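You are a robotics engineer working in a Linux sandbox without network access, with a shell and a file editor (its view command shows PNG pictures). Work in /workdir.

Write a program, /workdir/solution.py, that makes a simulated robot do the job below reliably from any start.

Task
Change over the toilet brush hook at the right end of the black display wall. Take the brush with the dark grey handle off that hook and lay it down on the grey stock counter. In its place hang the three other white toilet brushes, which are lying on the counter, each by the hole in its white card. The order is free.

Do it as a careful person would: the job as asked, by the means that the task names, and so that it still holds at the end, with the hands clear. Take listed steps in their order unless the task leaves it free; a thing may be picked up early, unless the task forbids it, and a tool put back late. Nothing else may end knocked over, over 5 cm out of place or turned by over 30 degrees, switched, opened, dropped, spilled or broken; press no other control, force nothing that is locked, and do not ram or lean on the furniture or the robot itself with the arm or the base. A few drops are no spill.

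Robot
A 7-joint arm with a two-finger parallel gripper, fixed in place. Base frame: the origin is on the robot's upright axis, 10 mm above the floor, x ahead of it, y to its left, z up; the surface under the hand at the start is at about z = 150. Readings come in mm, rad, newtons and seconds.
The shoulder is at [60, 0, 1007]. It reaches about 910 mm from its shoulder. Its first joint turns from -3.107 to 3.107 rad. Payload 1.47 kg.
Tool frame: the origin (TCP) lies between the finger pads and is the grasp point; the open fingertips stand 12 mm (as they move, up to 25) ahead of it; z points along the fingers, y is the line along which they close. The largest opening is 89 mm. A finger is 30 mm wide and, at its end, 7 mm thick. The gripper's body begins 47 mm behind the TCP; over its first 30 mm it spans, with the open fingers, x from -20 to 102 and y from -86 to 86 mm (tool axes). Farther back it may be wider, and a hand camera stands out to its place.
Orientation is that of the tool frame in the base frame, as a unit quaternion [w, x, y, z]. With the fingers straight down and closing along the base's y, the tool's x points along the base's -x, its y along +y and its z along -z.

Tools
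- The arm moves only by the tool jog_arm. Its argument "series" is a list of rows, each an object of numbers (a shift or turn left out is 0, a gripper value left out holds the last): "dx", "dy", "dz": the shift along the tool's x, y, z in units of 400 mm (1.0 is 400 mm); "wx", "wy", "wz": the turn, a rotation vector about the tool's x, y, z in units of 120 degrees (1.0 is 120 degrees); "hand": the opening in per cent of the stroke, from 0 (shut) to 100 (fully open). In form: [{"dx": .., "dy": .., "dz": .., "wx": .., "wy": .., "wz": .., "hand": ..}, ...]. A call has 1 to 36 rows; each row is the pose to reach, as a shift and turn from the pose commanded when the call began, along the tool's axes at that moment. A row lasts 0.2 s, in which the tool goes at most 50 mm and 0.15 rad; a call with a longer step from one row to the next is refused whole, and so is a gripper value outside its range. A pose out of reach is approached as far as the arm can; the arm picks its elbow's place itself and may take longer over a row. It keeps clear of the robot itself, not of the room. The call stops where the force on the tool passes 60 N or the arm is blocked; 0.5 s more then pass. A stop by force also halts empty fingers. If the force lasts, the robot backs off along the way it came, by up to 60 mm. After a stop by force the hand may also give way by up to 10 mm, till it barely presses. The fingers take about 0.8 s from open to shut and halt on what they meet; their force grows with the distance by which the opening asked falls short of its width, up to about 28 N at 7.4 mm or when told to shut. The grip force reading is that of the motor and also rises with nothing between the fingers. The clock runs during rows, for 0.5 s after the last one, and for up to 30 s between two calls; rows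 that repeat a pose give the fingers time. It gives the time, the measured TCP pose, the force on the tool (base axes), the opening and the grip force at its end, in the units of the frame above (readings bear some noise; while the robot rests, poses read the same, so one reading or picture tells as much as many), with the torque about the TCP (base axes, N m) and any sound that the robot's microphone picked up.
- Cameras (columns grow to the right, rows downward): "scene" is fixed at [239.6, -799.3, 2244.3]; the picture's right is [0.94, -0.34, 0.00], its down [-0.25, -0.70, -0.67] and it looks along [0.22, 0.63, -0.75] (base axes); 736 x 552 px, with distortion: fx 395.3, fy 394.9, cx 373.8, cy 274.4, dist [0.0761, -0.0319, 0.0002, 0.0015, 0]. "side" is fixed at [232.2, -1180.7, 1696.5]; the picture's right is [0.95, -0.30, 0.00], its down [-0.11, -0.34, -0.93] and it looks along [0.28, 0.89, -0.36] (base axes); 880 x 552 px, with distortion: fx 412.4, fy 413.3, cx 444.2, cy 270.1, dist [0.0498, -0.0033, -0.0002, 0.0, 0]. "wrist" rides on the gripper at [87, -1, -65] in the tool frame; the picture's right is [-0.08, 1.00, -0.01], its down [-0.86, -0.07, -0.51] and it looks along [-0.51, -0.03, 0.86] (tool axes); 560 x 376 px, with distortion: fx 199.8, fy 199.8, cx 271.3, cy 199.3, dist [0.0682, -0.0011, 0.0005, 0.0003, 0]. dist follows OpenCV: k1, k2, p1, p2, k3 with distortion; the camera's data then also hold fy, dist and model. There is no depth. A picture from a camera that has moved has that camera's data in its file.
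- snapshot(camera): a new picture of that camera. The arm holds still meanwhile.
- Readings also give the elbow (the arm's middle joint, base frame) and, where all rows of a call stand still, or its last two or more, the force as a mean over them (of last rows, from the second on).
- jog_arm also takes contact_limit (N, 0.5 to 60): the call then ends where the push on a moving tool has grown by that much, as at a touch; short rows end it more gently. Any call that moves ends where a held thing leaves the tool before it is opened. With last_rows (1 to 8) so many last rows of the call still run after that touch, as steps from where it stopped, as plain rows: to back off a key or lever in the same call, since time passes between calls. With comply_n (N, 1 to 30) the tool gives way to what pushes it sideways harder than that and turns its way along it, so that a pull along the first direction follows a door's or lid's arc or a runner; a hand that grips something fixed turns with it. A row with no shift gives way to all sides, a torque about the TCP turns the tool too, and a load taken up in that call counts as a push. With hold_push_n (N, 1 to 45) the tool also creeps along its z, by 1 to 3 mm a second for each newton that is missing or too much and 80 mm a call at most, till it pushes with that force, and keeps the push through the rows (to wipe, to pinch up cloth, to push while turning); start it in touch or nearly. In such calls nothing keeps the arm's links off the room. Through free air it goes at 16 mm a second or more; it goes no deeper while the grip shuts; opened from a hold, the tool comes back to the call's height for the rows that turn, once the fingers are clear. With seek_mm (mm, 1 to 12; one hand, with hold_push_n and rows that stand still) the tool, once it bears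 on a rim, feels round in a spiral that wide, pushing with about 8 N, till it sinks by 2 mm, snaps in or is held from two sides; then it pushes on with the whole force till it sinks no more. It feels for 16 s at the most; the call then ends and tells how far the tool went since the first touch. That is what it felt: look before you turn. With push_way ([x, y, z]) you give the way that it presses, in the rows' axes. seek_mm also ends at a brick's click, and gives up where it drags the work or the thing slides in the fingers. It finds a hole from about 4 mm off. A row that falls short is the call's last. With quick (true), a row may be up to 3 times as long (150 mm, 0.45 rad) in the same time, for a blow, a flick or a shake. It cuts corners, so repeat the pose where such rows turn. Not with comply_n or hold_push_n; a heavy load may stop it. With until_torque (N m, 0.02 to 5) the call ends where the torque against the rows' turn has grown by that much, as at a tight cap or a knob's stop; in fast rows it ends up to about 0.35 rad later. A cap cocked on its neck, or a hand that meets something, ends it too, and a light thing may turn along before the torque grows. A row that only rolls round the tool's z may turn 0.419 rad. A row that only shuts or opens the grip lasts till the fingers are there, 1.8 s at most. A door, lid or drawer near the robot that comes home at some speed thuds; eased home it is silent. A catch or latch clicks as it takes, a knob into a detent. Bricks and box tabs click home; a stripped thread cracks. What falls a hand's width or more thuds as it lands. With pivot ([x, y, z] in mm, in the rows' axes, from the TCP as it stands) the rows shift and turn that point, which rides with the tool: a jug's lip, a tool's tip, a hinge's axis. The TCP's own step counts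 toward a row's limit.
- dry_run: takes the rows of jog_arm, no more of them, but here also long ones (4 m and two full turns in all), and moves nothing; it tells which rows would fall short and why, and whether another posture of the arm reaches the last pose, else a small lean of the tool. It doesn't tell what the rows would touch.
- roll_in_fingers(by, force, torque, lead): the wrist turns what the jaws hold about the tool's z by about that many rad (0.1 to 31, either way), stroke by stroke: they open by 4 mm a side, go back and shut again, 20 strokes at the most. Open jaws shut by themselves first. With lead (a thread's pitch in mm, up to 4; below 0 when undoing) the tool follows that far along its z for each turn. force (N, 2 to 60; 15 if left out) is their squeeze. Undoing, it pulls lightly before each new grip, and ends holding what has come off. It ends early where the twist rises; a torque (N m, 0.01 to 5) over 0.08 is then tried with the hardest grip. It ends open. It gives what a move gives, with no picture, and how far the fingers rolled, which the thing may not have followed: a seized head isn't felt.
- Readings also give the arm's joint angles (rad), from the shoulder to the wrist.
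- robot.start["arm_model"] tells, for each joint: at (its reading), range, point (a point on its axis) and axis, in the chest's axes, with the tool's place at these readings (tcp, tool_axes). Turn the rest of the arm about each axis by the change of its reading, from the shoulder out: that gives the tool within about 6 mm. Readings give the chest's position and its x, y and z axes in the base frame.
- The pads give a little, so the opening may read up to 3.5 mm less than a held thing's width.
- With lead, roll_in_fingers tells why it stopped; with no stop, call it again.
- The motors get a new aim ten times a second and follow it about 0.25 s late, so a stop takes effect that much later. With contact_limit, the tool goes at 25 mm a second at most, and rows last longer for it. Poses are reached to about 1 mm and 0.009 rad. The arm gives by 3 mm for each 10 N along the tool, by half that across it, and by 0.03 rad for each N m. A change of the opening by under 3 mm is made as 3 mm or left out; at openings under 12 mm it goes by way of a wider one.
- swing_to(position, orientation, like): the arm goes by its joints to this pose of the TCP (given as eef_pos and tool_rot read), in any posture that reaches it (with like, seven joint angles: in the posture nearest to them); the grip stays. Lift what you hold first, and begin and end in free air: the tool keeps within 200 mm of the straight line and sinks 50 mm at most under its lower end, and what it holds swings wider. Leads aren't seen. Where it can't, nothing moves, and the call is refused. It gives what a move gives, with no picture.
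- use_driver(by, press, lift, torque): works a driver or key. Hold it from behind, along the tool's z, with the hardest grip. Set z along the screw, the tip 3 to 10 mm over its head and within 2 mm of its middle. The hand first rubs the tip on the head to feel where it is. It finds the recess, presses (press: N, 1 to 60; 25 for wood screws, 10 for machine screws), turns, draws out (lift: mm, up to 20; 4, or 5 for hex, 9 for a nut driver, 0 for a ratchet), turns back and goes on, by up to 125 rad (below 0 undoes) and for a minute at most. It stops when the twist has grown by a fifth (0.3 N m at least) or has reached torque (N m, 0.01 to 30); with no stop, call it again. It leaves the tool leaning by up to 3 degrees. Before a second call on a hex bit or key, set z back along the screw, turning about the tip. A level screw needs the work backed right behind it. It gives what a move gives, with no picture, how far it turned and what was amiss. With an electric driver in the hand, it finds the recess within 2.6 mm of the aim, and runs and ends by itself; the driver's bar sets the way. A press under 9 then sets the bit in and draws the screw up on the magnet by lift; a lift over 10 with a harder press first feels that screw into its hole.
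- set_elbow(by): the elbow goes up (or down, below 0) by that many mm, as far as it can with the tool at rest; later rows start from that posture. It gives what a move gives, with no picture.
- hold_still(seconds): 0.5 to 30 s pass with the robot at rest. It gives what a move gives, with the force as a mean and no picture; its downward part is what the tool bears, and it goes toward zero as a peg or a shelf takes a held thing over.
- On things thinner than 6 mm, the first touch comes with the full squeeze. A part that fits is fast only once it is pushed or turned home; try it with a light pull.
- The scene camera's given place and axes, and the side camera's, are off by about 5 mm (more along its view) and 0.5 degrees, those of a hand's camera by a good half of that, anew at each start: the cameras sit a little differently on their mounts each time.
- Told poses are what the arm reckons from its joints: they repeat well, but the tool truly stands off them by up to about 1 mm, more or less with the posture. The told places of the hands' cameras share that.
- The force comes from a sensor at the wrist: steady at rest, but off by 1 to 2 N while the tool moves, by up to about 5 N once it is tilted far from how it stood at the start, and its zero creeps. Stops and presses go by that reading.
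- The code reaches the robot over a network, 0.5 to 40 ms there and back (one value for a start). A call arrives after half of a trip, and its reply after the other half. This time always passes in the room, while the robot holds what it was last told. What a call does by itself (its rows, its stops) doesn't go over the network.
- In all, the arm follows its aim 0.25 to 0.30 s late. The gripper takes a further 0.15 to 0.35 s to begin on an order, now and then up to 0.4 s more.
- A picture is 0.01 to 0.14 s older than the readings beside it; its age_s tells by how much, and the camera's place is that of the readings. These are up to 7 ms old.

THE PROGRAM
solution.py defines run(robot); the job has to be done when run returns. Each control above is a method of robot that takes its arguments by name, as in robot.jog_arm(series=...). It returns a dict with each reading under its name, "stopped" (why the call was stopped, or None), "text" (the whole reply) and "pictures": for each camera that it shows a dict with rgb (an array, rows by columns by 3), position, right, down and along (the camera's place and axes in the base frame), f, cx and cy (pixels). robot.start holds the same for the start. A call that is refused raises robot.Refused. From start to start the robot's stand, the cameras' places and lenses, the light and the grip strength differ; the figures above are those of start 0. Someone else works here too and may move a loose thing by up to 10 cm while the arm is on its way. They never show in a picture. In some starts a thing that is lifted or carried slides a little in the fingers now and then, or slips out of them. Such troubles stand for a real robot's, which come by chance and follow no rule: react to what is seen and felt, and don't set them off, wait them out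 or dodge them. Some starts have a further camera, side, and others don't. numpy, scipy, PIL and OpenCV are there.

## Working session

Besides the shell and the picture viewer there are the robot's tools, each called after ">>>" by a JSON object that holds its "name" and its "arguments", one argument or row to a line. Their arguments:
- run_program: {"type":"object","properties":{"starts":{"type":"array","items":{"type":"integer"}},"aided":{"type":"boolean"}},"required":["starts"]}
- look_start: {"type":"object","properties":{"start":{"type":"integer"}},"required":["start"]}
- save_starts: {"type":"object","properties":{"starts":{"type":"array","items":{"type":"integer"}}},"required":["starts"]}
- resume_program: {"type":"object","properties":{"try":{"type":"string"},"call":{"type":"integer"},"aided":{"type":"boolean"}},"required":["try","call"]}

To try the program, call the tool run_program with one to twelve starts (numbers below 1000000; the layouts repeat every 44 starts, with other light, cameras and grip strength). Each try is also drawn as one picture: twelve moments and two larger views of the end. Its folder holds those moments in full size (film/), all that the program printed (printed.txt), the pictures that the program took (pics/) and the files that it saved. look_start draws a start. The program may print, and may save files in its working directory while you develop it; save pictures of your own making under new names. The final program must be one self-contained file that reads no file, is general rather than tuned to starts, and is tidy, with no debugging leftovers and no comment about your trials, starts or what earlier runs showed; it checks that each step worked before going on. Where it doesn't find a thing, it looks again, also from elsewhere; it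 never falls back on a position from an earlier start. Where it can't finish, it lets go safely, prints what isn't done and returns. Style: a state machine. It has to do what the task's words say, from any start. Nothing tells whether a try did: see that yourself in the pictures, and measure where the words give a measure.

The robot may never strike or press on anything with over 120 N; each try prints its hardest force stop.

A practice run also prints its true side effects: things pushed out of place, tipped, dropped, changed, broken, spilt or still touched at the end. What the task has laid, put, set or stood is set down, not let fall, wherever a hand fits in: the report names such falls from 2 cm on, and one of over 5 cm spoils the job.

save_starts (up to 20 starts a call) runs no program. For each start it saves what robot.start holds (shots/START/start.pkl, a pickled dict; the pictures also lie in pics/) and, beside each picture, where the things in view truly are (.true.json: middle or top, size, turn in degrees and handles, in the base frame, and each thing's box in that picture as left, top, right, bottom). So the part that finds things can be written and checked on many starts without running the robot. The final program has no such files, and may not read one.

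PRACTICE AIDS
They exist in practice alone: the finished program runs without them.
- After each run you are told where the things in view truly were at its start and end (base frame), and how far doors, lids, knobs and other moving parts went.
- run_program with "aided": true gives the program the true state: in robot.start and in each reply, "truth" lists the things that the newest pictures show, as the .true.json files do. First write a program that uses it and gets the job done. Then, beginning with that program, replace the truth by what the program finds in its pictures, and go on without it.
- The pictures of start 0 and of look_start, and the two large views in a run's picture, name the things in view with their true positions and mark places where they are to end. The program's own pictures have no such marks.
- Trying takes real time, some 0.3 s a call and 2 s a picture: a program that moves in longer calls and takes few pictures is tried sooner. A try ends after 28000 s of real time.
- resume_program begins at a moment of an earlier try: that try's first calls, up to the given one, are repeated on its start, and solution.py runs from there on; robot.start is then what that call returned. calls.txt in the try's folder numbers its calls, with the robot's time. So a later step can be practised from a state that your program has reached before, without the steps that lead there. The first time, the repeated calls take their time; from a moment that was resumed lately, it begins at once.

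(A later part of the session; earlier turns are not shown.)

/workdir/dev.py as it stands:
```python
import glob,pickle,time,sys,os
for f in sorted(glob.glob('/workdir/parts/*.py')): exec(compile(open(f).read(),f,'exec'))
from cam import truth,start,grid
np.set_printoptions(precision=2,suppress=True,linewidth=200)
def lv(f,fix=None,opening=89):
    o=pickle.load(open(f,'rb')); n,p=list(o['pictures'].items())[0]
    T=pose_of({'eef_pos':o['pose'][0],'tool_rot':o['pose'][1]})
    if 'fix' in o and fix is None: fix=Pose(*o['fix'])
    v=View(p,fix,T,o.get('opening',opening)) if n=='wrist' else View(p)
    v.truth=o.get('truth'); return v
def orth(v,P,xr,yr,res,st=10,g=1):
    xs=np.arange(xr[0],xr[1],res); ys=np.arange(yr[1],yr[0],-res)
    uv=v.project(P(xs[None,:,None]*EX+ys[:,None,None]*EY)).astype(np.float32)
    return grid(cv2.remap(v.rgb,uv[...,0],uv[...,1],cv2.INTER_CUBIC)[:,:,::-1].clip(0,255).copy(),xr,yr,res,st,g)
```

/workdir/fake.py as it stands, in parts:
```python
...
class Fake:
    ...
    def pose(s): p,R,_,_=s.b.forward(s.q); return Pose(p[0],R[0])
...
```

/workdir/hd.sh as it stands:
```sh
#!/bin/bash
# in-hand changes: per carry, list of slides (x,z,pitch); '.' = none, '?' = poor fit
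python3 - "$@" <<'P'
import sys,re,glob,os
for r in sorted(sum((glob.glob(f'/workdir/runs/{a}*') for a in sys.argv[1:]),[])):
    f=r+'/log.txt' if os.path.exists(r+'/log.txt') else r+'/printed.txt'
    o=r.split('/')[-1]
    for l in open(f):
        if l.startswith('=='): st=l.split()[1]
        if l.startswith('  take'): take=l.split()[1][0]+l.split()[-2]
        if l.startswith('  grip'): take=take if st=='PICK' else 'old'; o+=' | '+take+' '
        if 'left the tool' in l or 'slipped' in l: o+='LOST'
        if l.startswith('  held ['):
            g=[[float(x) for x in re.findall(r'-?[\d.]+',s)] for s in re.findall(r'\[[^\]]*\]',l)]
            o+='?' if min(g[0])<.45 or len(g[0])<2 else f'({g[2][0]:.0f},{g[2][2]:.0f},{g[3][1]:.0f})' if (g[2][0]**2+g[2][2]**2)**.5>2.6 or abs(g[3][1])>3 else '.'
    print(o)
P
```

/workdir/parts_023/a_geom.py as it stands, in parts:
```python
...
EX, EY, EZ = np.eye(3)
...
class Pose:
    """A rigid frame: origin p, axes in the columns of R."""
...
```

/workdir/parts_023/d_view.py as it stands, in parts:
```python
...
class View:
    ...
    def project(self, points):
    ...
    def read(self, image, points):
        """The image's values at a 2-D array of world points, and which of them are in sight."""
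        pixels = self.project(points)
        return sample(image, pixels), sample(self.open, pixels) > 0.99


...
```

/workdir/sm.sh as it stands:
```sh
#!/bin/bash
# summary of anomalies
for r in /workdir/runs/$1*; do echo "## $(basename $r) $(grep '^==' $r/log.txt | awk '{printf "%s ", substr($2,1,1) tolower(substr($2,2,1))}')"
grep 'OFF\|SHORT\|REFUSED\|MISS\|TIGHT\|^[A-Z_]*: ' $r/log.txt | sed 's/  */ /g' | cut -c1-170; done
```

>>> {"name": "run_program", "arguments": {
  "starts": [147,149,152,154,136,138,163,146]
}}

```text
start 147: the program ran to its end; ended at 455 s after 306 calls; force stops 0; side effects: none; picture: runs/023_start147/film.png
truly, at the start (base frame, mm): rim brush middle [535.0, -67.0, 1462.0], turned -128.0 degrees; orange-handled curved toilet brush middle [96.0, -620.0, 929.0], turned 52.0 degrees; brush hook top [631.0, -121.0, 1665.0], turned -128.0 degrees; orange-handled curved toilet brush middle [254.0, -527.0, 928.0], turned 52.0 degrees; brown-handled curved toilet brush middle [105.0, -511.0, 927.0], turned -128.0 degrees
truly, at the end (base frame, mm): rim brush middle [42.0, -748.0, 931.0], turned -118.0 degrees; orange-handled curved toilet brush middle [550.0, -60.0, 1447.0], turned -128.0 degrees; brush hook top [631.0, -121.0, 1665.0], turned -128.0 degrees; orange-handled curved toilet brush middle [626.0, -113.0, 1446.0], turned 52.0 degrees; brown-handled curved toilet brush middle [589.0, -84.0, 1446.0], turned 52.0 degrees; light switch rocker middle [341.0, -846.0, 1249.0], turned to 7.0 degrees (shut -7.0, open 7.0)
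truly, parts that move: light switch rocker turns from -7 (shut) to 7 (open) degrees: 7 at the start, 7 to 7 on the way, 7 at the end; brush ticket holder turns from 0 (shut) to 80 (open) degrees: 0 at the start, 0 to 0 on the way, 0 at the end; squeegee ticket holder turns from 0 (shut) to 120 (open) degrees: 0 at the start, 0 to 0 on the way, 0 at the end; second squeegee ticket holder turns from 0 (shut) to 120 (open) degrees: 0 at the start, 0 to 0 on the way, 0 at the end; mop ticket holder turns from 0 (shut) to 120 (open) degrees: 0 at the start, 0 to 0 on the way, 0 at the end
Done: the hook is changed over.

start 149: the program ran to its end; ended at 448 s after 305 calls; force stops 0; side effects: none; picture: runs/023_start149/film.png
truly, at the start (base frame, mm): rim brush middle [518.0, -116.0, 1452.0], turned -134.0 degrees; orange-handled curved toilet brush middle [26.0, -624.0, 918.0], turned 46.0 degrees; brush hook top [608.0, -179.0, 1655.0], turned -134.0 degrees; orange-handled curved toilet brush middle [192.0, -547.0, 917.0], turned 46.0 degrees; brown-handled curved toilet brush middle [46.0, -516.0, 916.0], turned -134.0 degrees
truly, at the end (base frame, mm): rim brush middle [-26.0, -745.0, 920.0], turned -134.0 degrees; orange-handled curved toilet brush middle [531.0, -109.0, 1436.0], turned -134.0 degrees; brush hook top [608.0, -179.0, 1655.0], turned -134.0 degrees; orange-handled curved toilet brush middle [602.0, -170.0, 1436.0], turned 47.0 degrees; brown-handled curved toilet brush middle [566.0, -136.0, 1436.0], turned 47.0 degrees; light switch rocker middle [249.0, -873.0, 1238.0], turned to 7.0 degrees (shut -7.0, open 7.0)
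truly, parts that move: light switch rocker turns from -7 (shut) to 7 (open) degrees: 7 at the start, 7 to 7 on the way, 7 at the end; top stock counter drawer slides from 0 (shut) to 475 (open) mm: 0 at the start, 0 to 0 on the way, 0 at the end; brush ticket holder turns from 0 (shut) to 80 (open) degrees: 8.7 at the start, 8.7 to 8.7 on the way, 8.7 at the end; squeegee ticket holder turns from 0 (shut) to 120 (open) degrees: 0 at the start, 0 to 0 on the way, 0 at the end; second squeegee ticket holder turns from 0 (shut) to 120 (open) degrees: 0 at the start, 0 to 0 on the way, 0 at the end; mop ticket holder turns from 0 (shut) to 120 (open) degrees: 0 at the start, 0 to 0 on the way, 0 at the end; second stock counter drawer slides from 0 (shut) to 475 (open) mm: 0 at the start, 0 to 0 on the way, 0 at the end
Done: the hook is changed over.

start 152: the program ran to its end; ended at 490 s after 329 calls; force stops 0; side effects: none; picture: runs/023_start152/film.png
truly, at the start (base frame, mm): rim brush middle [508.0, 312.0, 1454.0], turned -88.0 degrees; orange-handled curved toilet brush middle [491.0, -406.0, 921.0], turned 92.0 degrees; brush hook top [617.0, 332.0, 1657.0], turned -88.0 degrees; orange-handled curved toilet brush middle [587.0, -222.0, 919.0], turned 92.0 degrees; brown-handled curved toilet brush middle [506.0, -316.0, 919.0], turned -88.0 degrees
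truly, at the end (base frame, mm): rim brush middle [532.0, -603.0, 923.0], turned -83.0 degrees; orange-handled curved toilet brush middle [513.0, 326.0, 1438.0], turned -89.0 degrees; brush hook top [617.0, 332.0, 1657.0], turned -88.0 degrees; orange-handled curved toilet brush middle [606.0, 334.0, 1438.0], turned 92.0 degrees; brown-handled curved toilet brush middle [561.0, 333.0, 1438.0], turned 92.0 degrees; light switch rocker middle [859.0, -411.0, 1241.0], turned to 7.0 degrees (shut -7.0, open 7.0)
truly, parts that move: light switch rocker turns from -7 (shut) to 7 (open) degrees: 7 at the start, 7 to 7 on the way, 7 at the end; top stock counter drawer slides from 0 (shut) to 475 (open) mm: 0 at the start, 0 to 0 on the way, 0 at the end; brush ticket holder turns from 0 (shut) to 80 (open) degrees: 0 at the start, 0 to 0 on the way, 0 at the end; second stock counter drawer slides from 0 (shut) to 475 (open) mm: 0 at the start, 0 to 0 on the way, 0 at the end; squeegee ticket holder turns from 0 (shut) to 120 (open) degrees: 0 at the start, 0 to 0 on the way, 0 at the end; second squeegee ticket holder turns from 0 (shut) to 120 (open) degrees: 0 at the start, 0 to 0 on the way, 0 at the end; mop ticket holder turns from 0 (shut) to 120 (open) degrees: 0 at the start, 0 to 0 on the way, 0 at the end
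Done: the hook is changed over.

start 154: the program ran to its end; ended at 489 s after 330 calls; force stops 0; side effects: none; picture: runs/023_start154/film.png
truly, at the start (base frame, mm): rim brush middle [591.0, -140.0, 1464.0], turned -128.0 degrees; orange-handled curved toilet brush middle [148.0, -690.0, 931.0], turned 52.0 degrees; brush hook top [687.0, -194.0, 1667.0], turned -128.0 degrees; orange-handled curved toilet brush middle [306.0, -599.0, 929.0], turned 51.0 degrees; brown-handled curved toilet brush middle [159.0, -581.0, 929.0], turned -128.0 degrees
truly, at the end (base frame, mm): rim brush middle [90.0, -817.0, 933.0], turned -133.0 degrees; orange-handled curved toilet brush middle [603.0, -131.0, 1448.0], turned -128.0 degrees; brush hook top [687.0, -194.0, 1667.0], turned -128.0 degrees; orange-handled curved toilet brush middle [680.0, -186.0, 1448.0], turned 52.0 degrees; brown-handled curved toilet brush middle [642.0, -155.0, 1448.0], turned 52.0 degrees; light switch rocker middle [393.0, -918.0, 1251.0], turned to 7.0 degrees (shut -7.0, open 7.0)
truly, parts that move: light switch rocker turns from -7 (shut) to 7 (open) degrees: 7 at the start, 7 to 7 on the way, 7 at the end; brush ticket holder turns from 0 (shut) to 80 (open) degrees: 0 at the start, 0 to 0 on the way, 0 at the end; squeegee ticket holder turns from 0 (shut) to 120 (open) degrees: 0 at the start, 0 to 0 on the way, 0 at the end; second squeegee ticket holder turns from 0 (shut) to 120 (open) degrees: 0 at the start, 0 to 0 on the way, 0 at the end; mop ticket holder turns from 0 (shut) to 120 (open) degrees: 0 at the start, 0 to 0 on the way, 0 at the end
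Done: the hook is changed over.

start 136: the program ran to its end; ended at 634 s after 426 calls; force stops 0; side effects: brush on the floor; picture: runs/023_start136/film.png
truly, at the start (base frame, mm): rim brush middle [389.0, 248.0, 1461.0], turned -84.0 degrees; stock counter worktop top [527.0, -856.0, 915.0], turned -84.0 degrees; orange-handled curved toilet brush middle [453.0, -455.0, 928.0], turned 96.0 degrees; brush hook top [496.0, 276.0, 1664.0], turned -84.0 degrees; orange-handled curved toilet brush middle [503.0, -279.0, 927.0], turned 95.0 degrees; brown-handled curved toilet brush middle [384.0, -370.0, 926.0], turned -84.0 degrees
truly, at the end (base frame, mm): rim brush middle [510.0, -578.0, 930.0], turned -68.0 degrees; stock counter worktop top [527.0, -856.0, 915.0], turned -84.0 degrees; orange-handled curved toilet brush middle [439.0, 267.0, 1445.0], turned -84.0 degrees; brush hook top [496.0, 276.0, 1664.0], turned -84.0 degrees; orange-handled curved toilet brush middle [480.0, 277.0, 1446.0], turned 96.0 degrees; brown-handled curved toilet brush middle [-319.0, -625.0, 18.0], turned -153.0 degrees; light switch rocker middle [787.0, -449.0, 1248.0], turned to 7.0 degrees (shut -7.0, open 7.0); top stock counter drawer middle [428.0, -476.0, 784.0], slid to -0.0 (shut 0.0, open 475.0)
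truly, parts that move: top stock counter drawer slides from 0 (shut) to 475 (open) mm: 0 at the start, 0 to 0 on the way, -0 at the end; light switch rocker turns from -7 (shut) to 7 (open) degrees: 7 at the start, 7 to 7 on the way, 7 at the end; brush ticket holder turns from 0 (shut) to 80 (open) degrees: 0 at the start, 0 to 0 on the way, 0 at the end; squeegee ticket holder turns from 0 (shut) to 120 (open) degrees: 0 at the start, 0 to 0 on the way, 0 at the end; second squeegee ticket holder turns from 0 (shut) to 120 (open) degrees: 0 at the start, 0 to 0 on the way, 0 at the end; mop ticket holder turns from 0 (shut) to 120 (open) degrees: 0 at the start, 0 to 0 on the way, 0 at the end; second stock counter drawer slides from 0 (shut) to 475 (open) mm: 0 at the start, 0 to 0 on the way, 0 at the end
HANG: the card cannot be brought before the hook
PICK: no new brush is seen on the counter
PICK: no new brush is seen on the counter
PICK: no new brush is seen on the counter
PICK: no new brush is seen on the counter
PICK: no new brush is seen on the counter
PICK: no new brush is seen on the counter
PICK: no new brush is seen on the counter
PICK: no new brush is seen on the counter
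PICK: no new brush is seen on the counter
PICK: no new brush is seen on the counter
Not done: only 2 of the 3 new brushes hang on the hook

start 138: the program ran to its end; ended at 664 s after 423 calls; force stops 0; side effects: none; picture: runs/023_start138/film.png
truly, at the start (base frame, mm): rim brush middle [162.0, 543.0, 1456.0], turned -41.0 degrees; stock counter worktop top [1024.0, -163.0, 910.0], turned -41.0 degrees; orange-handled curved toilet brush middle [679.0, 43.0, 923.0], turned 139.0 degrees; brush hook top [221.0, 636.0, 1659.0], turned -41.0 degrees; orange-handled curved toilet brush middle [609.0, 239.0, 921.0], turned 139.0 degrees; brown-handled curved toilet brush middle [623.0, 115.0, 921.0], turned -41.0 degrees
truly, at the end (base frame, mm): rim brush middle [824.0, -53.0, 925.0], turned -25.0 degrees; stock counter worktop top [1024.0, -163.0, 910.0], turned -41.0 degrees; orange-handled curved toilet brush middle [163.0, 565.0, 1440.0], turned -41.0 degrees; brush hook top [221.0, 636.0, 1659.0], turned -41.0 degrees; orange-handled curved toilet brush middle [212.0, 630.0, 1440.0], turned 139.0 degrees; brown-handled curved toilet brush middle [185.0, 598.0, 1440.0], turned 140.0 degrees; light switch rocker middle [932.0, 311.0, 1243.0], turned to 7.0 degrees (shut -7.0, open 7.0)
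truly, parts that move: top stock counter drawer slides from 0 (shut) to 475 (open) mm: 0 at the start, 0 to 0 on the way, 0 at the end; light switch rocker turns from -7 (shut) to 7 (open) degrees: 7 at the start, 7 to 7 on the way, 7 at the end; brush ticket holder turns from 0 (shut) to 80 (open) degrees: 0 at the start, 0 to 0 on the way, 0 at the end; squeegee ticket holder turns from 0 (shut) to 120 (open) degrees: 0 at the start, 0 to 0 on the way, 0 at the end; mop ticket holder turns from 0 (shut) to 120 (open) degrees: 0 at the start, 0 to 0 on the way, 0 at the end; second stock counter drawer slides from 0 (shut) to 475 (open) mm: 0 at the start, 0 to 0 on the way, 0 at the end; third stock counter drawer slides from 0 (shut) to 475 (open) mm: 0 at the start, 0 to 0 on the way, 0 at the end
HANG: the hole does not go over the hook
Done: the hook is changed over.

start 163: the program ran to its end; ended at 411 s after 277 calls; force stops 0; side effects: none; picture: runs/023_start163/film.png
truly, at the start (base frame, mm): rim brush middle [235.0, 540.0, 1455.0], turned -50.0 degrees; stock counter worktop top [976.0, -292.0, 909.0], turned -50.0 degrees; orange-handled curved toilet brush middle [655.0, -20.0, 922.0], turned 130.0 degrees; brush hook top [308.0, 622.0, 1658.0], turned -50.0 degrees; orange-handled curved toilet brush middle [629.0, 169.0, 920.0], turned 130.0 degrees; brown-handled curved toilet brush middle [564.0, 34.0, 920.0], turned -50.0 degrees
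truly, at the end (base frame, mm): rim brush middle [832.0, -188.0, 924.0], turned -50.0 degrees; stock counter worktop top [976.0, -292.0, 909.0], turned -50.0 degrees; orange-handled curved toilet brush middle [234.0, 557.0, 1439.0], turned -50.0 degrees; brush hook top [308.0, 622.0, 1658.0], turned -50.0 degrees; orange-handled curved toilet brush middle [300.0, 618.0, 1439.0], turned 130.0 degrees; brown-handled curved toilet brush middle [265.0, 589.0, 1439.0], turned 131.0 degrees; light switch rocker middle [959.0, 190.0, 1241.0], turned to 7.0 degrees (shut -7.0, open 7.0)
truly, parts that move: top stock counter drawer slides from 0 (shut) to 475 (open) mm: 0 at the start, 0 to 0 on the way, 0 at the end; light switch rocker turns from -7 (shut) to 7 (open) degrees: 7 at the start, 7 to 7 on the way, 7 at the end; brush ticket holder turns from 0 (shut) to 80 (open) degrees: 0 at the start, 0 to 0 on the way, 0 at the end; squeegee ticket holder turns from 0 (shut) to 120 (open) degrees: 0 at the start, 0 to 0 on the way, 0 at the end; second squeegee ticket holder turns from 0 (shut) to 120 (open) degrees: 0 at the start, 0 to 0 on the way, 0 at the end; mop ticket holder turns from 0 (shut) to 120 (open) degrees: 0 at the start, 0 to 0 on the way, 0 at the end; second stock counter drawer slides from 0 (shut) to 475 (open) mm: 0 at the start, 0 to 0 on the way, 0 at the end; third stock counter drawer slides from 0 (shut) to 475 (open) mm: 0 at the start, 0 to 0 on the way, 0 at the end
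Done: the hook is changed over.

start 146: the program ran to its end; ended at 428 s after 293 calls; force stops 0; side effects: none; picture: runs/023_start146/film.png
truly, at the start (base frame, mm): rim brush middle [520.0, -133.0, 1452.0], turned -132.0 degrees; orange-handled curved toilet brush middle [48.0, -659.0, 919.0], turned 48.0 degrees; brush hook top [612.0, -192.0, 1655.0], turned -132.0 degrees; orange-handled curved toilet brush middle [211.0, -575.0, 917.0], turned 48.0 degrees; brown-handled curved toilet brush middle [64.0, -550.0, 917.0], turned -131.0 degrees
truly, at the end (base frame, mm): rim brush middle [-57.0, -798.0, 921.0], turned -126.0 degrees; orange-handled curved toilet brush middle [535.0, -127.0, 1436.0], turned -131.0 degrees; brush hook top [612.0, -192.0, 1655.0], turned -132.0 degrees; orange-handled curved toilet brush middle [605.0, -183.0, 1436.0], turned 48.0 degrees; brown-handled curved toilet brush middle [570.0, -152.0, 1436.0], turned 49.0 degrees; light switch rocker middle [280.0, -899.0, 1239.0], turned to 7.0 degrees (shut -7.0, open 7.0)
truly, parts that move: light switch rocker turns from -7 (shut) to 7 (open) degrees: 7 at the start, 7 to 7 on the way, 7 at the end; top stock counter drawer slides from 0 (shut) to 475 (open) mm: 0 at the start, 0 to 0 on the way, 0 at the end; brush ticket holder turns from 0 (shut) to 80 (open) degrees: 7.2 at the start, 7.2 to 7.2 on the way, 7.2 at the end; squeegee ticket holder turns from 0 (shut) to 120 (open) degrees: 0 at the start, 0 to 0 on the way, 0 at the end; second squeegee ticket holder turns from 0 (shut) to 120 (open) degrees: 0 at the start, 0 to 0 on the way, 0 at the end; mop ticket holder turns from 0 (shut) to 120 (open) degrees: 0 at the start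, 0 to 0 on the way, 0 at the end; second stock counter drawer slides from 0 (shut) to 475 (open) mm: 0 at the start, 0 to 0 on the way, 0 at the end
Done: the hook is changed over.
```

```bash
cd /workdir && cp -r parts parts_023b; ./sm.sh 023; ./hd.sh 023; grep -n '^==' runs/023_start136/log.txt | head -20 | tr '\n' ' '; grep -n '^==' runs/023_start138/log.txt | tr '\n' ' '
```

```text
## 023_start136 Su Fi Un La Me Pi Ha La Me Pi Ha Pi La Pi Ha Pi Pi Pi Pi Pi Pi Pi Pi Pi Pi 
 OFF [ 0.21 -1. -0.6 2.23 1.43 1.1 -1.54] [-0.55 0.24 0.17 -0. 0.27 0.44 -0. ]
 TIGHT -8 [-0.34 -0.75 -0.43 2.23 1.7 1.54 -1.54]
HANG: the card cannot be brought before the hook
 MISS None
 OFF [ 1.46 -0.69 -0.44 1.76 -1.99 2.15 0.94] [-0.58 0.13 0.2 -0.02 0.34 -0.32 0.07]
REFUSED [ 0.88 -0.56 -0.24 1.74 -1.65 1.82 1.01] [ 2.31 -1.08 -0.3 2.65 -2.56 2.29 1.06]
PICK: no new brush is seen on the counter
PICK: no new brush is seen on the counter
PICK: no new brush is seen on the counter
PICK: no new brush is seen on the counter
PICK: no new brush is seen on the counter
 OFF [-2.62 -1.34 0.6 1.99 0.97 1.85 -0.32] [ 0.58 0.39 0.06 0.07 -0.44 -0.42 0.36]
 TIGHT -11 [-2.04 -0.95 0.66 2.06 0.53 1.44 0.04]
PICK: no new brush is seen on the counter
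PICK: no new brush is seen on the counter
PICK: no new brush is seen on the counter
PICK: no new brush is seen on the counter
PICK: no new brush is seen on the counter
## 023_start138 Su Fi Un La Me Pi Ha Pi La Pi Ha La Me Pi Ha Pi La Pi Ha Ch Ch 
 OFF [ 0.81 -0.96 -0.33 1.5 0.64 1.35 -0.61] [-0.63 0.2 -0.1 -0.05 0.58 0.38 -0.24]
REFUSED [ 0.17 -0.76 -0.42 1.45 1.22 1.73 -0.85] [ 2.54 -0.62 -0.6 1.8 -2.53 0.72 1.85]
 TIGHT 8 [ 2.08 -0.37 -0.23 2.23 -2.56 1.44 2.16]
 TIGHT jog 5 [ 1.59 -0.54 0.14 2.29 -2.48 1.07 2.38] None
 TIGHT jog 5 [ 1.59 -0.53 0.15 2.29 -2.48 1.1 2.39] None
 TIGHT jog 1 [ 1.67 -0.53 0.1 2.27 -2.42 1.09 2.27] None
 TIGHT jog 3 [ 1.67 -0.53 0.09 2.27 -2.42 1.07 2.28] None
 MISS None
 TIGHT jog -1 [ 1.69 -0.57 0.08 2.24 -2.33 0.98 2.19] None
 TIGHT jog 2 [ 1.69 -0.57 0.07 2.24 -2.35 0.97 2.2 ] None
 MISS None
 TIGHT jog 1 [ 1.67 -0.56 0.09 2.24 -2.34 0.97 2.2 ] None
 TIGHT jog -3 [ 1.68 -0.59 0.08 2.24 -2.3 0.92 2.16] None
 TIGHT jog 1 [ 1.68 -0.58 0.08 2.23 -2.31 0.92 2.17] None
 MISS None
 TIGHT jog -3 [ 1.69 -0.61 0.07 2.17 -2.12 0.81 2. ] None
 TIGHT jog -3 [ 1.69 -0.61 0.07 2.16 -2.08 0.79 1.97] None
 MISS None
 TIGHT jog -3 [ 1.7 -0.6 0.06 2.17 -2.08 0.81 1.97] None
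 TIGHT jog -8 [ 1.71 -0.61 0.07 2.16 -2.04 0.8 1.92] None
 TIGHT jog -3 [ 1.7 -0.61 0.06 2.16 -2.05 0.78 1.93] None
 MISS None
 TIGHT jog -5 [ 1.71 -0.6 0.06 2.16 -2.04 0.8 1.93] None
 TIGHT jog -8 [ 1.71 -0.62 0.07 2.16 -1.97 0.8 1.87] None
 TIGHT jog -7 [ 1.72 -0.63 0.04 2.15 -1.93 0.74 1.82] None
 MISS None
 TIGHT jog -6 [ 1.72 -0.63 0.03 2.14 -1.93 0.72 1.81] None
 TIGHT jog -1 [ 1.71 -0.62 0.03 2.13 -1.94 0.71 1.82] None
HANG: the hole does not go over the hook
 TIGHT jog 3 [ 1.62 -0.54 0.12 2.29 -2.46 1.06 2.35] None
 TIGHT jog 4 [ 1.68 -0.52 0.1 2.29 -2.45 1.14 2.29] None
## 023_start146 Su Fi Un La Me Pi Ha Pi Ha Pi La Pi Ha Ch Ch 
 OFF [-1.67 -0.03 0. 1.96 0.63 0.95 -1.26] [ 0.32 -0. -0.32 -0. -0.01 -0. 0.01]
REFUSED [-0.04 -0.41 -0.39 1.61 -1.15 1.8 0.89] [ 0.67 -0.95 0. 2.45 -1.94 1.71 1.44]
REFUSED [ 0.15 -0.65 -0.21 1.86 -1.4 1.74 1.07] [ 0.67 -0.95 0. 2.45 -1.94 1.71 1.44]
## 023_start147 Su Fi Un La Me Pi Ha Pi Ha Pi La Pi Ha Ch Ch 
 OFF [ 0.02 -1.17 -0.6 2.25 1.22 0.54 -1.58] [-0.45 0.26 0.06 -0.02 0.33 0.41 -0.09]
 TIGHT -26 [-0.43 -0.91 -0.54 2.23 1.54 0.96 -1.66]
 OFF [-1.43 -0. 0.11 1.52 -0.31 1.15 0.42] [ 0.34 0. -0.34 0. -0. -0. 0. ]
REFUSED [ 0.43 -0.61 -0.29 2.03 -1.61 1.85 1.3 ] [ 0.86 -0.81 0. 2.36 -1.94 1.86 1.45]
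## 023_start149 Su Fi Un La Me Pi Ha Pi Ha Pi La Pi Ha Ch Ch 
REFUSED [ 0.07 -0.45 -0.41 1.61 -1.34 1.86 1.12] [ 0.78 -0.87 0. 2.42 -1.95 1.86 1.44]
 OFF [ 0.78 -0.87 0. 2.42 -1.95 1.86 1.44] [-0.85 -0.12 0.34 -0.02 0.33 -0.62 0.11]
 TIGHT -10 [-0.07 -0.99 0.34 2.4 -1.62 1.24 1.55]
 OFF [-1.68 -0.42 -0.01 1.83 1.51 1.88 -0.9 ] [ 2.31 0.14 -1.86 -0.67 -3.48 -3.43 3.32]
## 023_start152 Su Fi Un La Me Pi Ha Pi La Pi Ha Pi La Pi Ha Ch Ch 
 OFF [ 1.53 -1.27 -0.3 1.81 -0.95 1. 0.25] [-0.4 0.13 -0.09 0.05 0.51 -0.24 -0.3 ]
REFUSED [ 0.75 -0.83 -0.3 2.15 -1.38 1.41 1.19] [ 1.35 -0.61 0. 2.3 -2.01 1.72 1.65]
REFUSED [ 0.88 -0.77 -0.2 2.17 -1.53 1.52 1.18] [ 1.35 -0.6 0. 2.3 -2.01 1.72 1.63]
 OFF [ 1.82 -1.33 -0.37 1.68 -0.95 1. 0.18] [-0.37 0.16 -0.16 0.04 0.53 -0.23 -0.29]
## 023_start154 Su Fi Un La Me Pi Ha Pi La Pi Ha Pi La Pi Ha Ch Ch 
 OFF [-0.77 -0.04 -0.17 1.63 -0.7 1.42 1.24] [ 0.34 -0. -0.33 -0.01 -0.02 0.01 0.01]
 OFF [-1.2 -0. 0. 1.49 -0.38 1.43 1.05] [ 0.64 0.01 -0.64 -0.01 0. 0. 0. ]
 OFF [-1.2 -0. 0. 1.49 -0.38 1.43 1.05] [ 0.3 -0. -0.3 0.01 -0. -0. 0. ]
 OFF [-1.2 -0. 0. 1.49 -0.38 1.43 1.05] [ 0.33 -0. -0.33 -0. -0. -0. 0.01]
 OFF [ 0.3 -0.78 0. 2.32 -1.95 1.32 1.63] [-0.51 -0.04 0.24 -0.02 0.15 -0.32 0.1 ]
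 TIGHT -12 [-0.21 -0.83 0.24 2.31 -1.8 1. 1.73]
 OFF [-1.32 -0.26 0.31 1.74 1.45 1.94 -1.1 ] [ 0.04 0.68 0.46 -0.77 -3.52 -3.56 3.42]
## 023_start163 Su Fi Un La Me Pi Ha Pi Ha Pi La Pi Ha Ch Ch 
 OFF [ 1.74 -1.47 -0.33 1.68 -0.92 1.75 0.28] [-0.94 0.55 -0.39 0.08 1. -0.41 -0.7 ]
023_start136 | old ..(9,-2,5)(-4,-2,-4) | T45 .????(-24,3,-1) | T45 (1,-3,-2)??(-5,8,8)(-0,4,2)... | F10 ??? | F40 (-0,-4,-2)(-5,5,2)...
023_start138 | old ..(10,-2,-3)(-7,-0,-10) | T45 .(-1,3,1)... | T10 ??? | T45 .(-5,4,-1)..(-2,-2,-4)....(1,-1,-6)(0,-3,-1)......(1,0,-6). | T45 ..... | F5 ??? | F45 ...??
023_start146 | old ..(1,-3,2)(4,-2,3) | T40 (0,-3,-2)(-1,6,3)... | T35 (1,-2,-2)(-2,6,3)... | F-5 ??? | F35 (0,-4,-2)(-0,6,2)...
023_start147 | old ..(10,-5,8)(-5,-0,-5) | T35 (0,-4,-2)(-1,5,3)... | T35 .(-1,4,2)... | F5 ..(0,-3,0) | F35 .(-0,4,1)...
023_start149 | old ..(9,-4,6)(-6,0,-5) | T40 .(-1,6,3)... | T35 .(-1,5,2)... | F5 ??? | F35 (-0,-3,-2)(-0,6,3)...
023_start152 | old ..(10,-6,6)(-6,1,-5) | T40 .(-1,5,2)... | T10 ??? | T40 (1,-3,-1)(-2,5,2)... | F10 ??? | F35 .(-0,4,2)...
023_start154 | old ..(9,-4,6)(-5,-0,-4) | T35 .(-1,6,2)... | T10 ??? | T35 .(-0,5,2)... | F-20 ??? | F35 .(-0,4,2)...
023_start163 | old ..(7,-3,6)(-2,-2,-3) | T40 .(-1,2,1)... | T35 (2,-4,-2)(-1,6,3)... | F10 (-1,-4,-2).. | F40 .(-1,5,1)...
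1:== SURVEY 0.0 18:== FIND_OLD 27.8 42:== UNHOOK 72.5 50:== LAY_DOWN 98.2 64:== MEASURE_HOOK 132.0 77:== PICK 154.2 101:== HANG 186.8 110:== LAY_DOWN 214.8 127:== MEASURE_HOOK 254.6 139:== PICK 274.1 162:== HANG 307.6 186:== PICK 367.7 205:== LAY_DOWN 399.4 213:== PICK 422.1 230:== HANG 452.3 250:== PICK 498.8 259:== PICK 517.4 270:== PICK 528.5 281:== PICK 542.0 289:== PICK 555.6 1:== SURVEY 0.0 18:== FIND_OLD 24.9 40:== UNHOOK 69.6 50:== LAY_DOWN 98.1 64:== MEASURE_HOOK 126.2 77:== PICK 149.9 98:== HANG 179.2 117:== PICK 219.8 137:== LAY_DOWN 248.0 145:== PICK 270.1 165:== HANG 298.4 233:== LAY_DOWN 417.1 244:== MEASURE_HOOK 443.4 257:== PICK 463.8 277:== HANG 491.1 295:== PICK 530.3 313:== LAY_DOWN 557.6 320:== PICK 577.8 338:== HANG 605.4 356:== CHECK_HOOK 642.0 367:== CHECK_COUNTER 655.1 
```

```bash
cd /workdir && sed -n '88,126p;152,185p;222,250p' runs/023_start136/log.txt | grep -v '^  handle\|^VIA 1\|^  tried\|stop changed' | awk '/^  pic/{printf "[%s]",$2;next}{print}' | sed 's/  */ /g' | cut -c1-170; echo; sed -n '165,205p;338,356p' runs/023_start138/log.txt | grep -v 'TIGHT' | awk '/^  pic/{printf "[%s]",$2;next}{print}' | sed 's/  */ /g' | cut -c1-170
```

```text
 lying False [ 384.3 -468.3 928.6] [ 1.1 0. -174.6] [0.99, 0.99, 0.98] 0.27
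 take True [ 314.8 -372. 926. ] [ -0.7 0.5 -174.5] [-112. 0. 19.] 45 True
[29] again [ 315.6 -371.5 926.1] [ -0.9 0.4 -174.5] 0.96
[30] again [ 315.2 -371.2 926.1] [ -1.1 0.5 -174.5] 0.96
 grip 19.3 [0.0, 0.1, -0.4] 27.8
[31] held [0.84, 0.8, 0.95] hole [178. 0.7 186.7] d [ 1.9 -0.2 1.5] [-1.6 -2.6 0.2] 19.3
== HANG 186.8
 attitude [ 0. 10. 0.]
[32] held [0.92, 0.31] hole [182.8 0.8 138.1] d [-26.4 0.5 0.6] [ 5.6 -8.7 0. ] 19.3
 held [0.95] hole [209.8 -0.3 145.8] d [0. 0.2 5.5] [ 0. -10.5 -0.2] 19.3
[33] held [0.95] hole [208.6 0.6 147.6] d [ 0. -0.5 0.6] [ 0. 0.6 -0.1] 19.3
HANG: the card cannot be brought before the hook
== LAY_DOWN 214.8
[34][35][36][37] held [0.8] hole [198.9 5.2 165.5] d [ 1.9 0.5 -5.3] [ 0.2 3.4 -1. ] 18.8
[38][39][40] place [ 159.8 -491.4 927.2] [ 0. 0. -89.5]
[41] held [0.93, 0.48] hole [183.1 4.4 146.4] d [-24. 0.9 2.9] [ 0.1 -0.7 -0.2] 18.8
 laid at -7.3 True [-0.5, 0.0, -0.3]
 take True [ 569.7 -279.3 926.4] [-1.2 0.6 5.3] [-112. 0. 19.] 45 True
[48] again [ 569.9 -279.1 926.4] [-1.6 0.6 5.4] 0.96
[49] again [ 570.2 -279.1 926.1] [-1.7 0.7 5.4] 0.95
 grip 19.3 [0.1, 0.1, -0.3] 28.1
[50] held [0.77, 0.87, 0.95] hole [171.6 -0.8 192.4] d [ 1.1 -1.7 -3.3] [ 0.6 -1.6 0.4] 19.3
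== HANG 307.6
 attitude [ 0. 10. 0.]
[51] held [0.9, 0.05, 0.33] hole [171.6 -0.3 146.1] d [-30.8 1.8 11.4] [ 8.8 -5.1 0. ] 19.3
 held [0.63] hole [210.6 -4.8 141. ] d [ 0. -0.3 5.2] [ -0.1 -13.5 1.1] 19.3
[52] held [0.94, 0.95] hole [191. -0.5 160.9] d [-4.6 1.3 7.9] [-2.1 7.9 -1.2] 19.3
 hole at [-44.4 0.8 14. ] [-0.3, 0.3, -1.6]
[53] held [0.94, 0.95] hole [187.1 0.6 165.5] d [-0.1 0.4 4.3] [-0.4 2.3 -0.3] 19.3
 MISS None
[54] held [0.94, 0.95] hole [186. 0.8 166.3] d [-0.3 0.4 1.7] [ 0.1 0.7 -0.1] 19.3
 hole at [-43.4 0.2 13.7] [0.0, 0.1, -1.4]
[55] held [0.94, 0.95] hole [185. 1.1 167.1] d [-0.2 -0.3 0.5] [-0.1 0.4 -0. ] 19.3
 hole at [-7.2 -0.4 3.8] [0.3, 0.2, -1.4]
[56] held [0.9, 0.95] hole [184.7 0.5 167.1] d [-0.2 -0.1 0.5] [0.1 0.2 0.2] 19.3
 slid None [0.1, 0.2, -1.4] [ 491.4 274.3 1661. ] [-0.1 0.3 5.6]
 borne [-0.1, 0.2, 2.0] [130.4 0.4 -3.5]
[57] hangs [116.8 1. -4.4] [0.98, 0.98, 0.95] [ 474.3 271. 1511.9] [-0.8 1.3 6. ]
 take False [ 505.5 -347. 929.1] [1. 0.2 5.6] [-119. 0. 19.] 40 True
[69] again [ 506.1 -346.8 929.2] [0.9 0.2 5.7] 0.96
[70] again [ 506.1 -346.7 928.5] [1.2 0.3 5.7] 0.95
 grip 18.8 [0.6, -0.2, -0.3] 27.7
[71] held [0.77, 0.87, 0.95] hole [194. 0.2 179.4] d [-0.1 -1.3 -4.3] [ 0.1 -2. 0.4] 18.8
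== HANG 452.3
 attitude [0. 7. 0.]
 OFF [ 1.46 -0.69 -0.44 1.76 -1.99 2.15 0.94] [-0.58 0.13 0.2 -0.02 0.34 -0.32 0.07]
REFUSED [ 0.88 -0.56 -0.24 1.74 -1.65 1.82 1.01] [ 2.31 -1.08 -0.3 2.65 -2.56 2.29 1.06]
VIA 2 lack 0 off 0.07 [66. 27.] [ 0.88 -0.56 -0.24 1.74 -1.65 1.82 1.01] [ 2.31 -1.08 -0.3 2.65 -2.56 2.29 1.06]
[72] held [0.95, 0.89, 0.95] hole [187.2 -1.7 179.2] d [-5.3 1.2 5.3] [0.9 2.1 0.2] 18.8
[73] held [0.51, 0.89, 0.95] hole [187. -1.3 179.5] d [0. 0.1 0.9] [ 0.2 0.3 -0.1] 18.8
 hole at [-45.2 0.9 14.6] [0.6, -0.2, -1.4]
[74] held [0.87, 0.89, 0.9] hole [186.6 -0.5 180.4] d [ 0.3 -0.3 1.1] [-0.2 0.5 -0.1] 18.8
 hole at [-8.1 -2.6 3.7] [0.5, 0.0, -1.5]
[75] held [0.78, 0.89, 0.9] hole [186.4 -1.1 180.5] d [0. 0.4 0.1] [0.1 0.1 0. ] 18.8
 slid None [0.3, -0.1, -1.3] [ 442.5 270.9 1662.2] [-0.3 0.2 5.4]
 borne [0.5, -0.1, 1.5] [81.4 0.6 -3. ]
[76] hangs [75.5 1. -3.3] [0.62, 0.95, 0.95] [ 431.6 270.8 1513.1] [0.7 1.8 5.2]
== PICK 498.8

== HANG 298.4
 attitude [ 0. 7. 10.]
VIA 1 lack 0 off 0.33 [29. 38.]
[51] held [0.94, 0.93, 0.95] hole [174.7 -0.8 191.5] d [-5.1 -0.1 3.6] [ 2.4 -0.8 0.4] 19.2
[52] held [0.49, 0.93, 0.93] hole [175.8 -0.6 191.7] d [ 0.9 0.9 -1.2] [-0.4 -0.4 -0.3] 19.2
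 hole at [-45.9 -1.6 14.6] [4.7, 2.3, -0.6]
[53] held [0.56, 0.93, 0.95] hole [176.2 -0.4 191.2] d [ 0. -0.4 -0.4] [ 0. -0.2 0.1] 19.2
 hole at [-9.3 1.9 4.2] [4.4, 2.8, -1.0]
[54] held [0.47, 0.91, 0.95] hole [185.2 0.2 177.4] d [-2.3 1. -1.5] [-0.6 -4. -0.2] 19.2
 MISS None
[55] held [0.69, 0.91, 0.95] hole [185.7 1. 178. ] d [ 0.7 0.2 -0.6] [-0. -0.1 -0.2] 19.2
 hole at [-45.6 -0.5 13.8] [5.1, 2.7, -1.2]
[56] held [0.71, 0.81, 0.95] hole [190.2 2. 172.1] d [-0.1 0.5 -2.1] [-0.5 -2.2 -0.3] 19.2
 MISS None
[57] held [0.68, 0.81, 0.95] hole [191. 2.3 171.8] d [ 0.5 0. -0.3] [ 0.1 -0.2 -0.1] 19.2
 hole at [-45.6 0.5 11.4] [5.2, 2.6, -0.8]
[58] held [0.73, 0.81, 0.95] hole [191.7 2.4 170.7] d [-0.1 -0.3 -0.2] [ 0.1 -0.3 0.1] 19.2
 hole at [-8.3 -1.7 0.8] [4.9, 2.6, -0.6]
[59] held [0.68, 0.85, 0.95] hole [206. 1.1 150.1] d [ 0.6 -0.4 -1.2] [-0.3 -5.9 0.4] 19.2
 MISS None
[60] held [0.71, 0.95] hole [207.8 1.5 147.7] d [ 0.3 0.1 -2.8] [-0.1 -1.3 -0.1] 19.2
 hole at [-43.6 0.1 16.5] [4.6, 2.5, -0.5]
== HANG 605.4
 attitude [ 0. 7. 10.]
VIA 1 lack 0 off 0.39 [49. 38.]
[100] held [0.92, 0.88, 0.76] hole [172.5 -0.4 202.2] d [0.5 0.4 1.2] [2.7 1.2 0.1] 18.9
[101] held [0.49, 0.96, 0.95] hole [172.8 -1.3 202.2] d [ 0.3 0.1 -1.7] [-1.9 -0.4 0.2] 18.9
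 hole at [-43.9 -0.8 13.4] [5.2, 2.3, -0.4]
[102] held [0.35, 0.96, 0.95] hole [173.5 -1.2 201.3] d [-0.2 -0.1 -0.4] [-0. -0.4 -0. ] 18.9
 hole at [-9. 1.1 3.7] [5.3, 2.7, -0.5]
[103] held [0.43, 0.96, 0.95] hole [173.2 -0.7 201.6] d [ 0. -0.4 -0.4] [-0.1 0. -0. ] 18.9
 slid None [4.8, 2.5, 0.3] [ 157. 563.6 1657.7] [-0. -0. 49.1]
 borne [4.7, 2.7, 2.0] [34.1 -0.5 0.4]
[104] hangs [39.1 2.2 -3.9] [0.8, 0.95, 0.95] [ 157.2 567.5 1508.3] [-0.1 0.6 48.9]
== CHECK_HOOK 642.0
```

View /workdir/runs/023_start136/film.png

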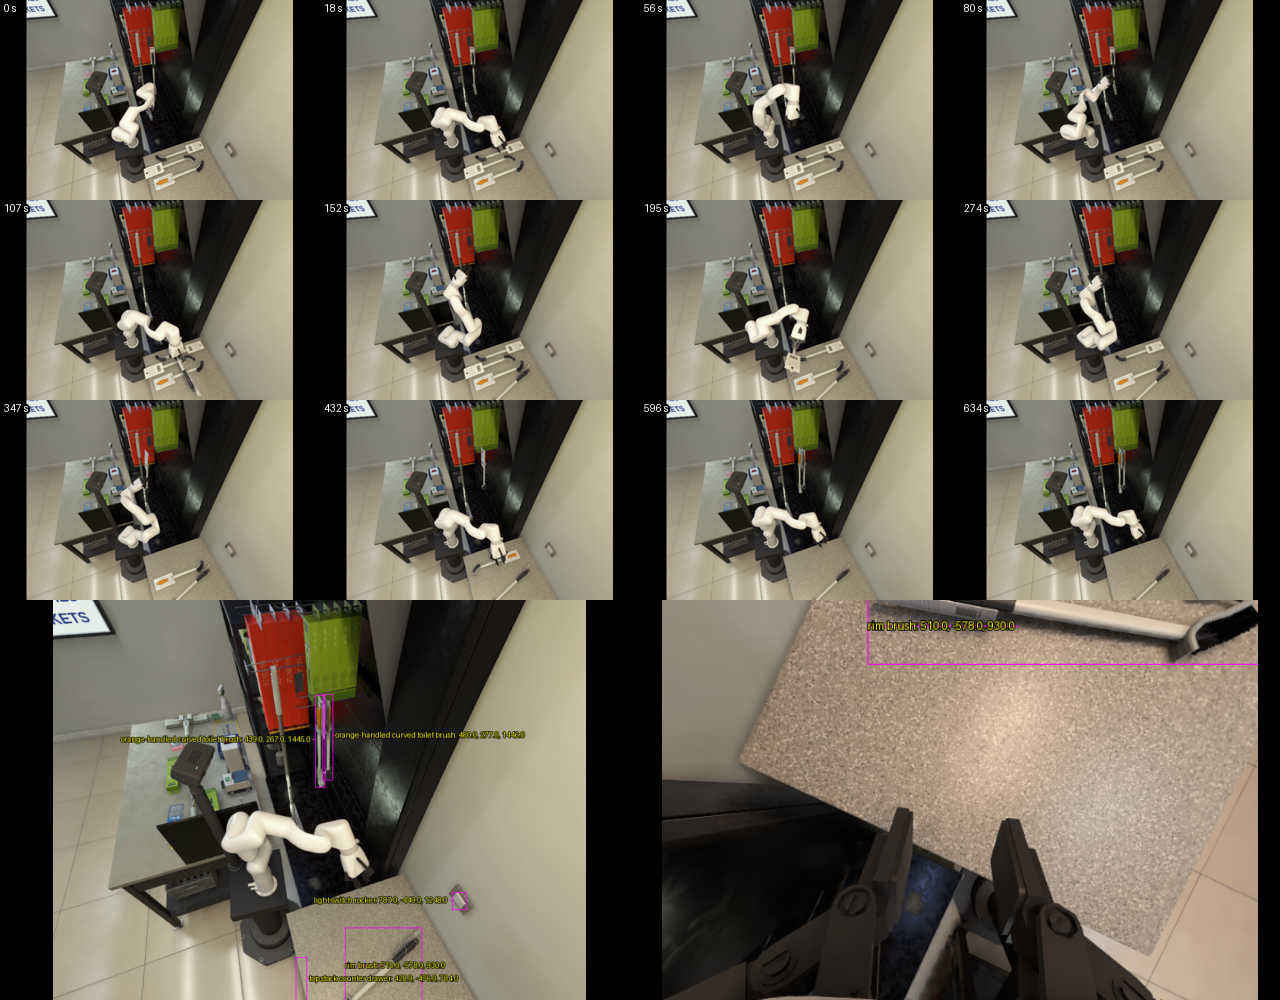

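```bash
cd /workdir && ls runs/023_start136/map*; cat mont.py; python3 - <<'E'
exec(open('dev.py').read())
d='runs/023_start136/'
ims=[cv2.resize(cv2.imread(f),(450,450)) for f in sorted(glob.glob(d+'map*'))]
top=np.hstack(ims)
vs=[cv2.resize(np.uint8(lv(d+f'w{i:03d}.pkl').rgb[...,::-1]),(450,302)) for i in (31,32,34,35,36,38,39,40)]
W=1800
top=np.pad(top,((0,0),(0,max(0,W-top.shape[1])),(0,0)))[:,:W]
cv2.imwrite('v/a.png',np.vstack([top,np.hstack(vs[:4]),np.hstack(vs[4:])]))
E
```

```text
runs/023_start136/map020.png
runs/023_start136/map037.png
runs/023_start136/map040.png
runs/023_start136/map064.png
import sys,pickle,cv2,numpy as np
# usage: mont.py dir scale cols gamma names...
d=sys.argv[1]; sc=float(sys.argv[2]); cols=int(sys.argv[3]); g=float(sys.argv[4]); ims=[]
for n in sys.argv[5:]:
    if n.endswith('.png') or n.endswith('.jpg'): im=cv2.imread(f'{d}/{n}')
    else:
        o=pickle.load(open(f'{d}/{n}.pkl','rb')); im=list(o['pictures'].values())[0]['rgb'][:,:,::-1]
    im=(255*(im/255.)**g).astype(np.uint8)
    im=cv2.resize(im,None,fx=sc,fy=sc,interpolation=cv2.INTER_CUBIC if sc>=1 else cv2.INTER_AREA)
    if ims and im.shape!=ims[0].shape: im=cv2.resize(im,ims[0].shape[1::-1])
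    cv2.putText(im,n[-24:],(5,15),0,0.5,(0,255,255),1); ims.append(im)
while len(ims)%cols: ims.append(ims[0]*0)
cv2.imwrite('v/a.png',np.vstack([np.hstack(ims[i:i+cols]) for i in range(0,len(ims),cols)]))
```

View /workdir/v/a.png

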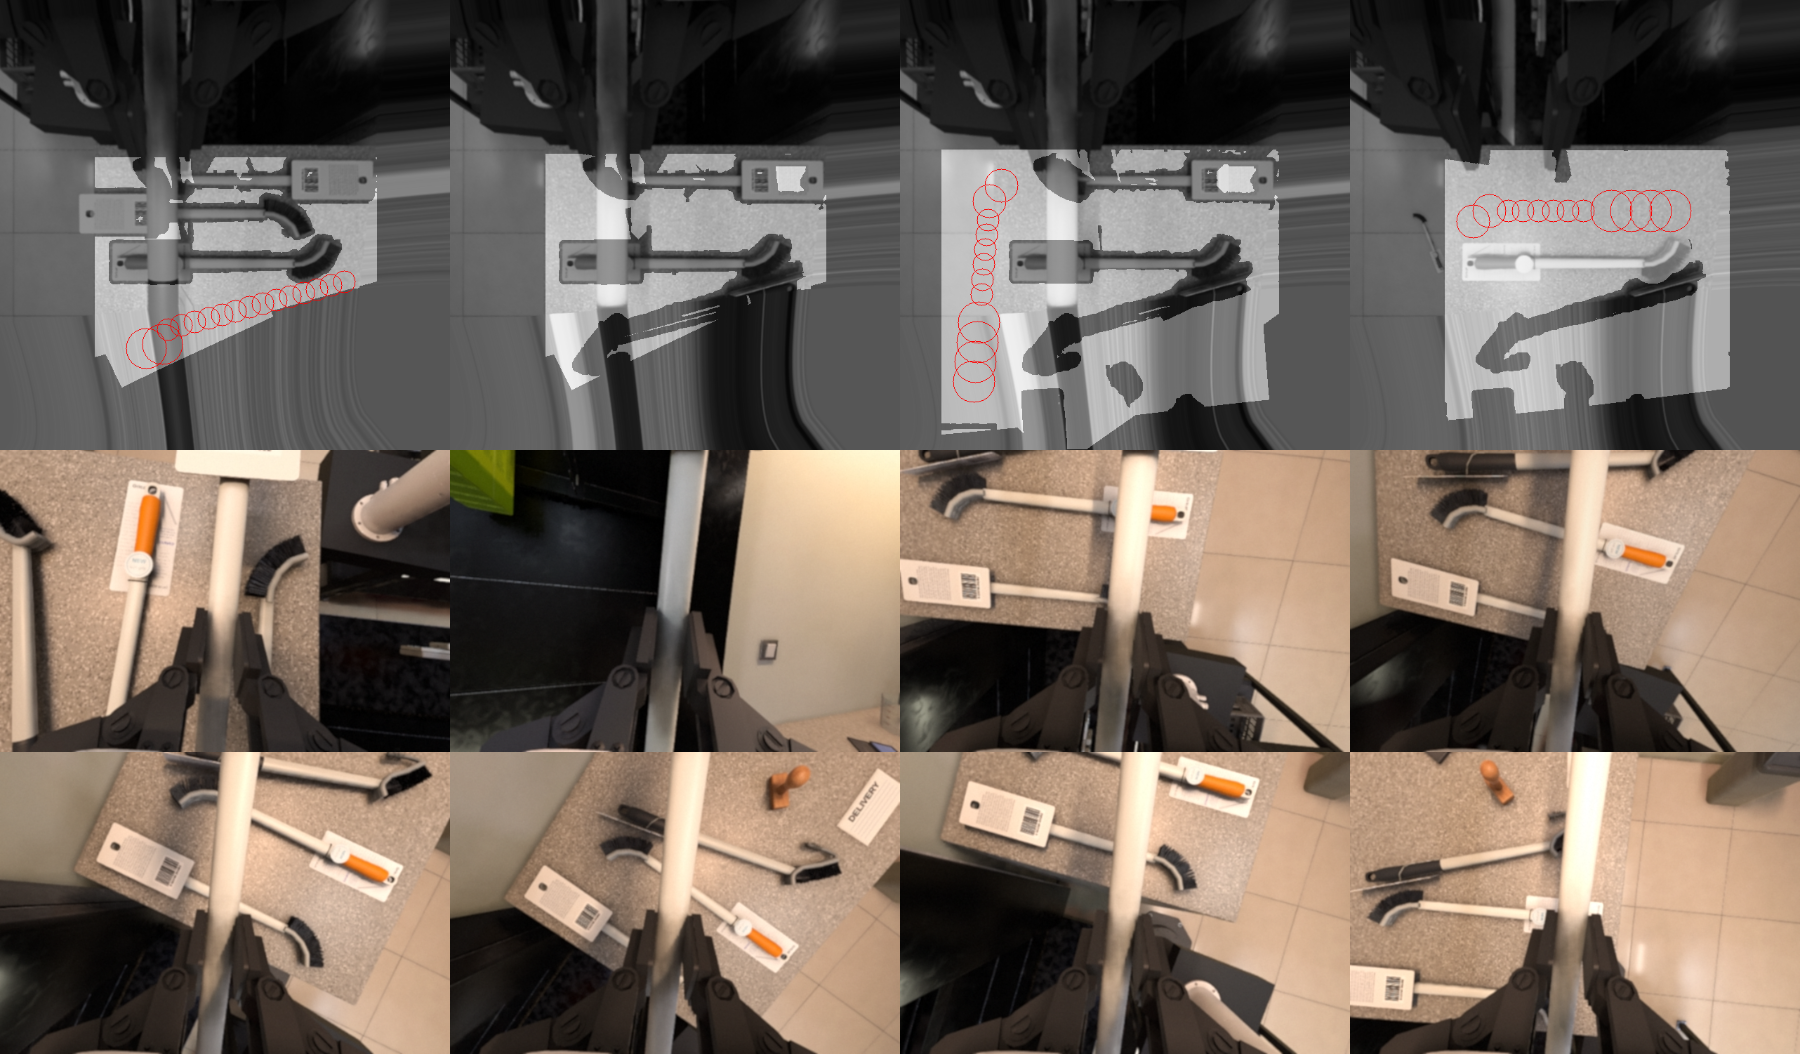

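```bash
cd /workdir; python3 - <<'E'
exec(open('dev.py').read())
import re
ims=[]
for d in sorted(glob.glob('runs/023*')):
    L=open(d+'/log.txt').read().splitlines()
    best={}
    for k,l in enumerate(L):
        if l.startswith('  pic'): n=int(l.split()[1])
        if l.startswith('  lying'):
            g=[[float(x) for x in re.findall(r'-?[\d.]+',s)] for s in re.findall(r'\[[^\]]*\]',l)]
            P=Pose(g[0],Rotation.from_euler('xyz',g[1],degrees=True).as_matrix()); up='True' in l
            for m in range(n-2,n+3):
                v=lv(f'{d}/w{m:03d}.pkl'); h=P(145*EX); px=v.project(h); dist=np.linalg.norm(h-v.pose.p)
                if 40<px[0]<520 and 30<px[1]<300 and dist<best.get(up,(999,))[0]: best[up]=(dist,v,px)
    for up,(dist,v,px) in best.items():
        c=cv2.getRectSubPix(np.uint8(v.rgb[...,::-1]),(60,60),tuple(px)); ims.append(cv2.resize(c,(300,300),interpolation=cv2.INTER_CUBIC))
ims=ims[:15]
cv2.imwrite('v/a.png',np.vstack([np.hstack(ims[i:i+5]) for i in range(0,15,5)]))
E
```

```text
(no output)
```

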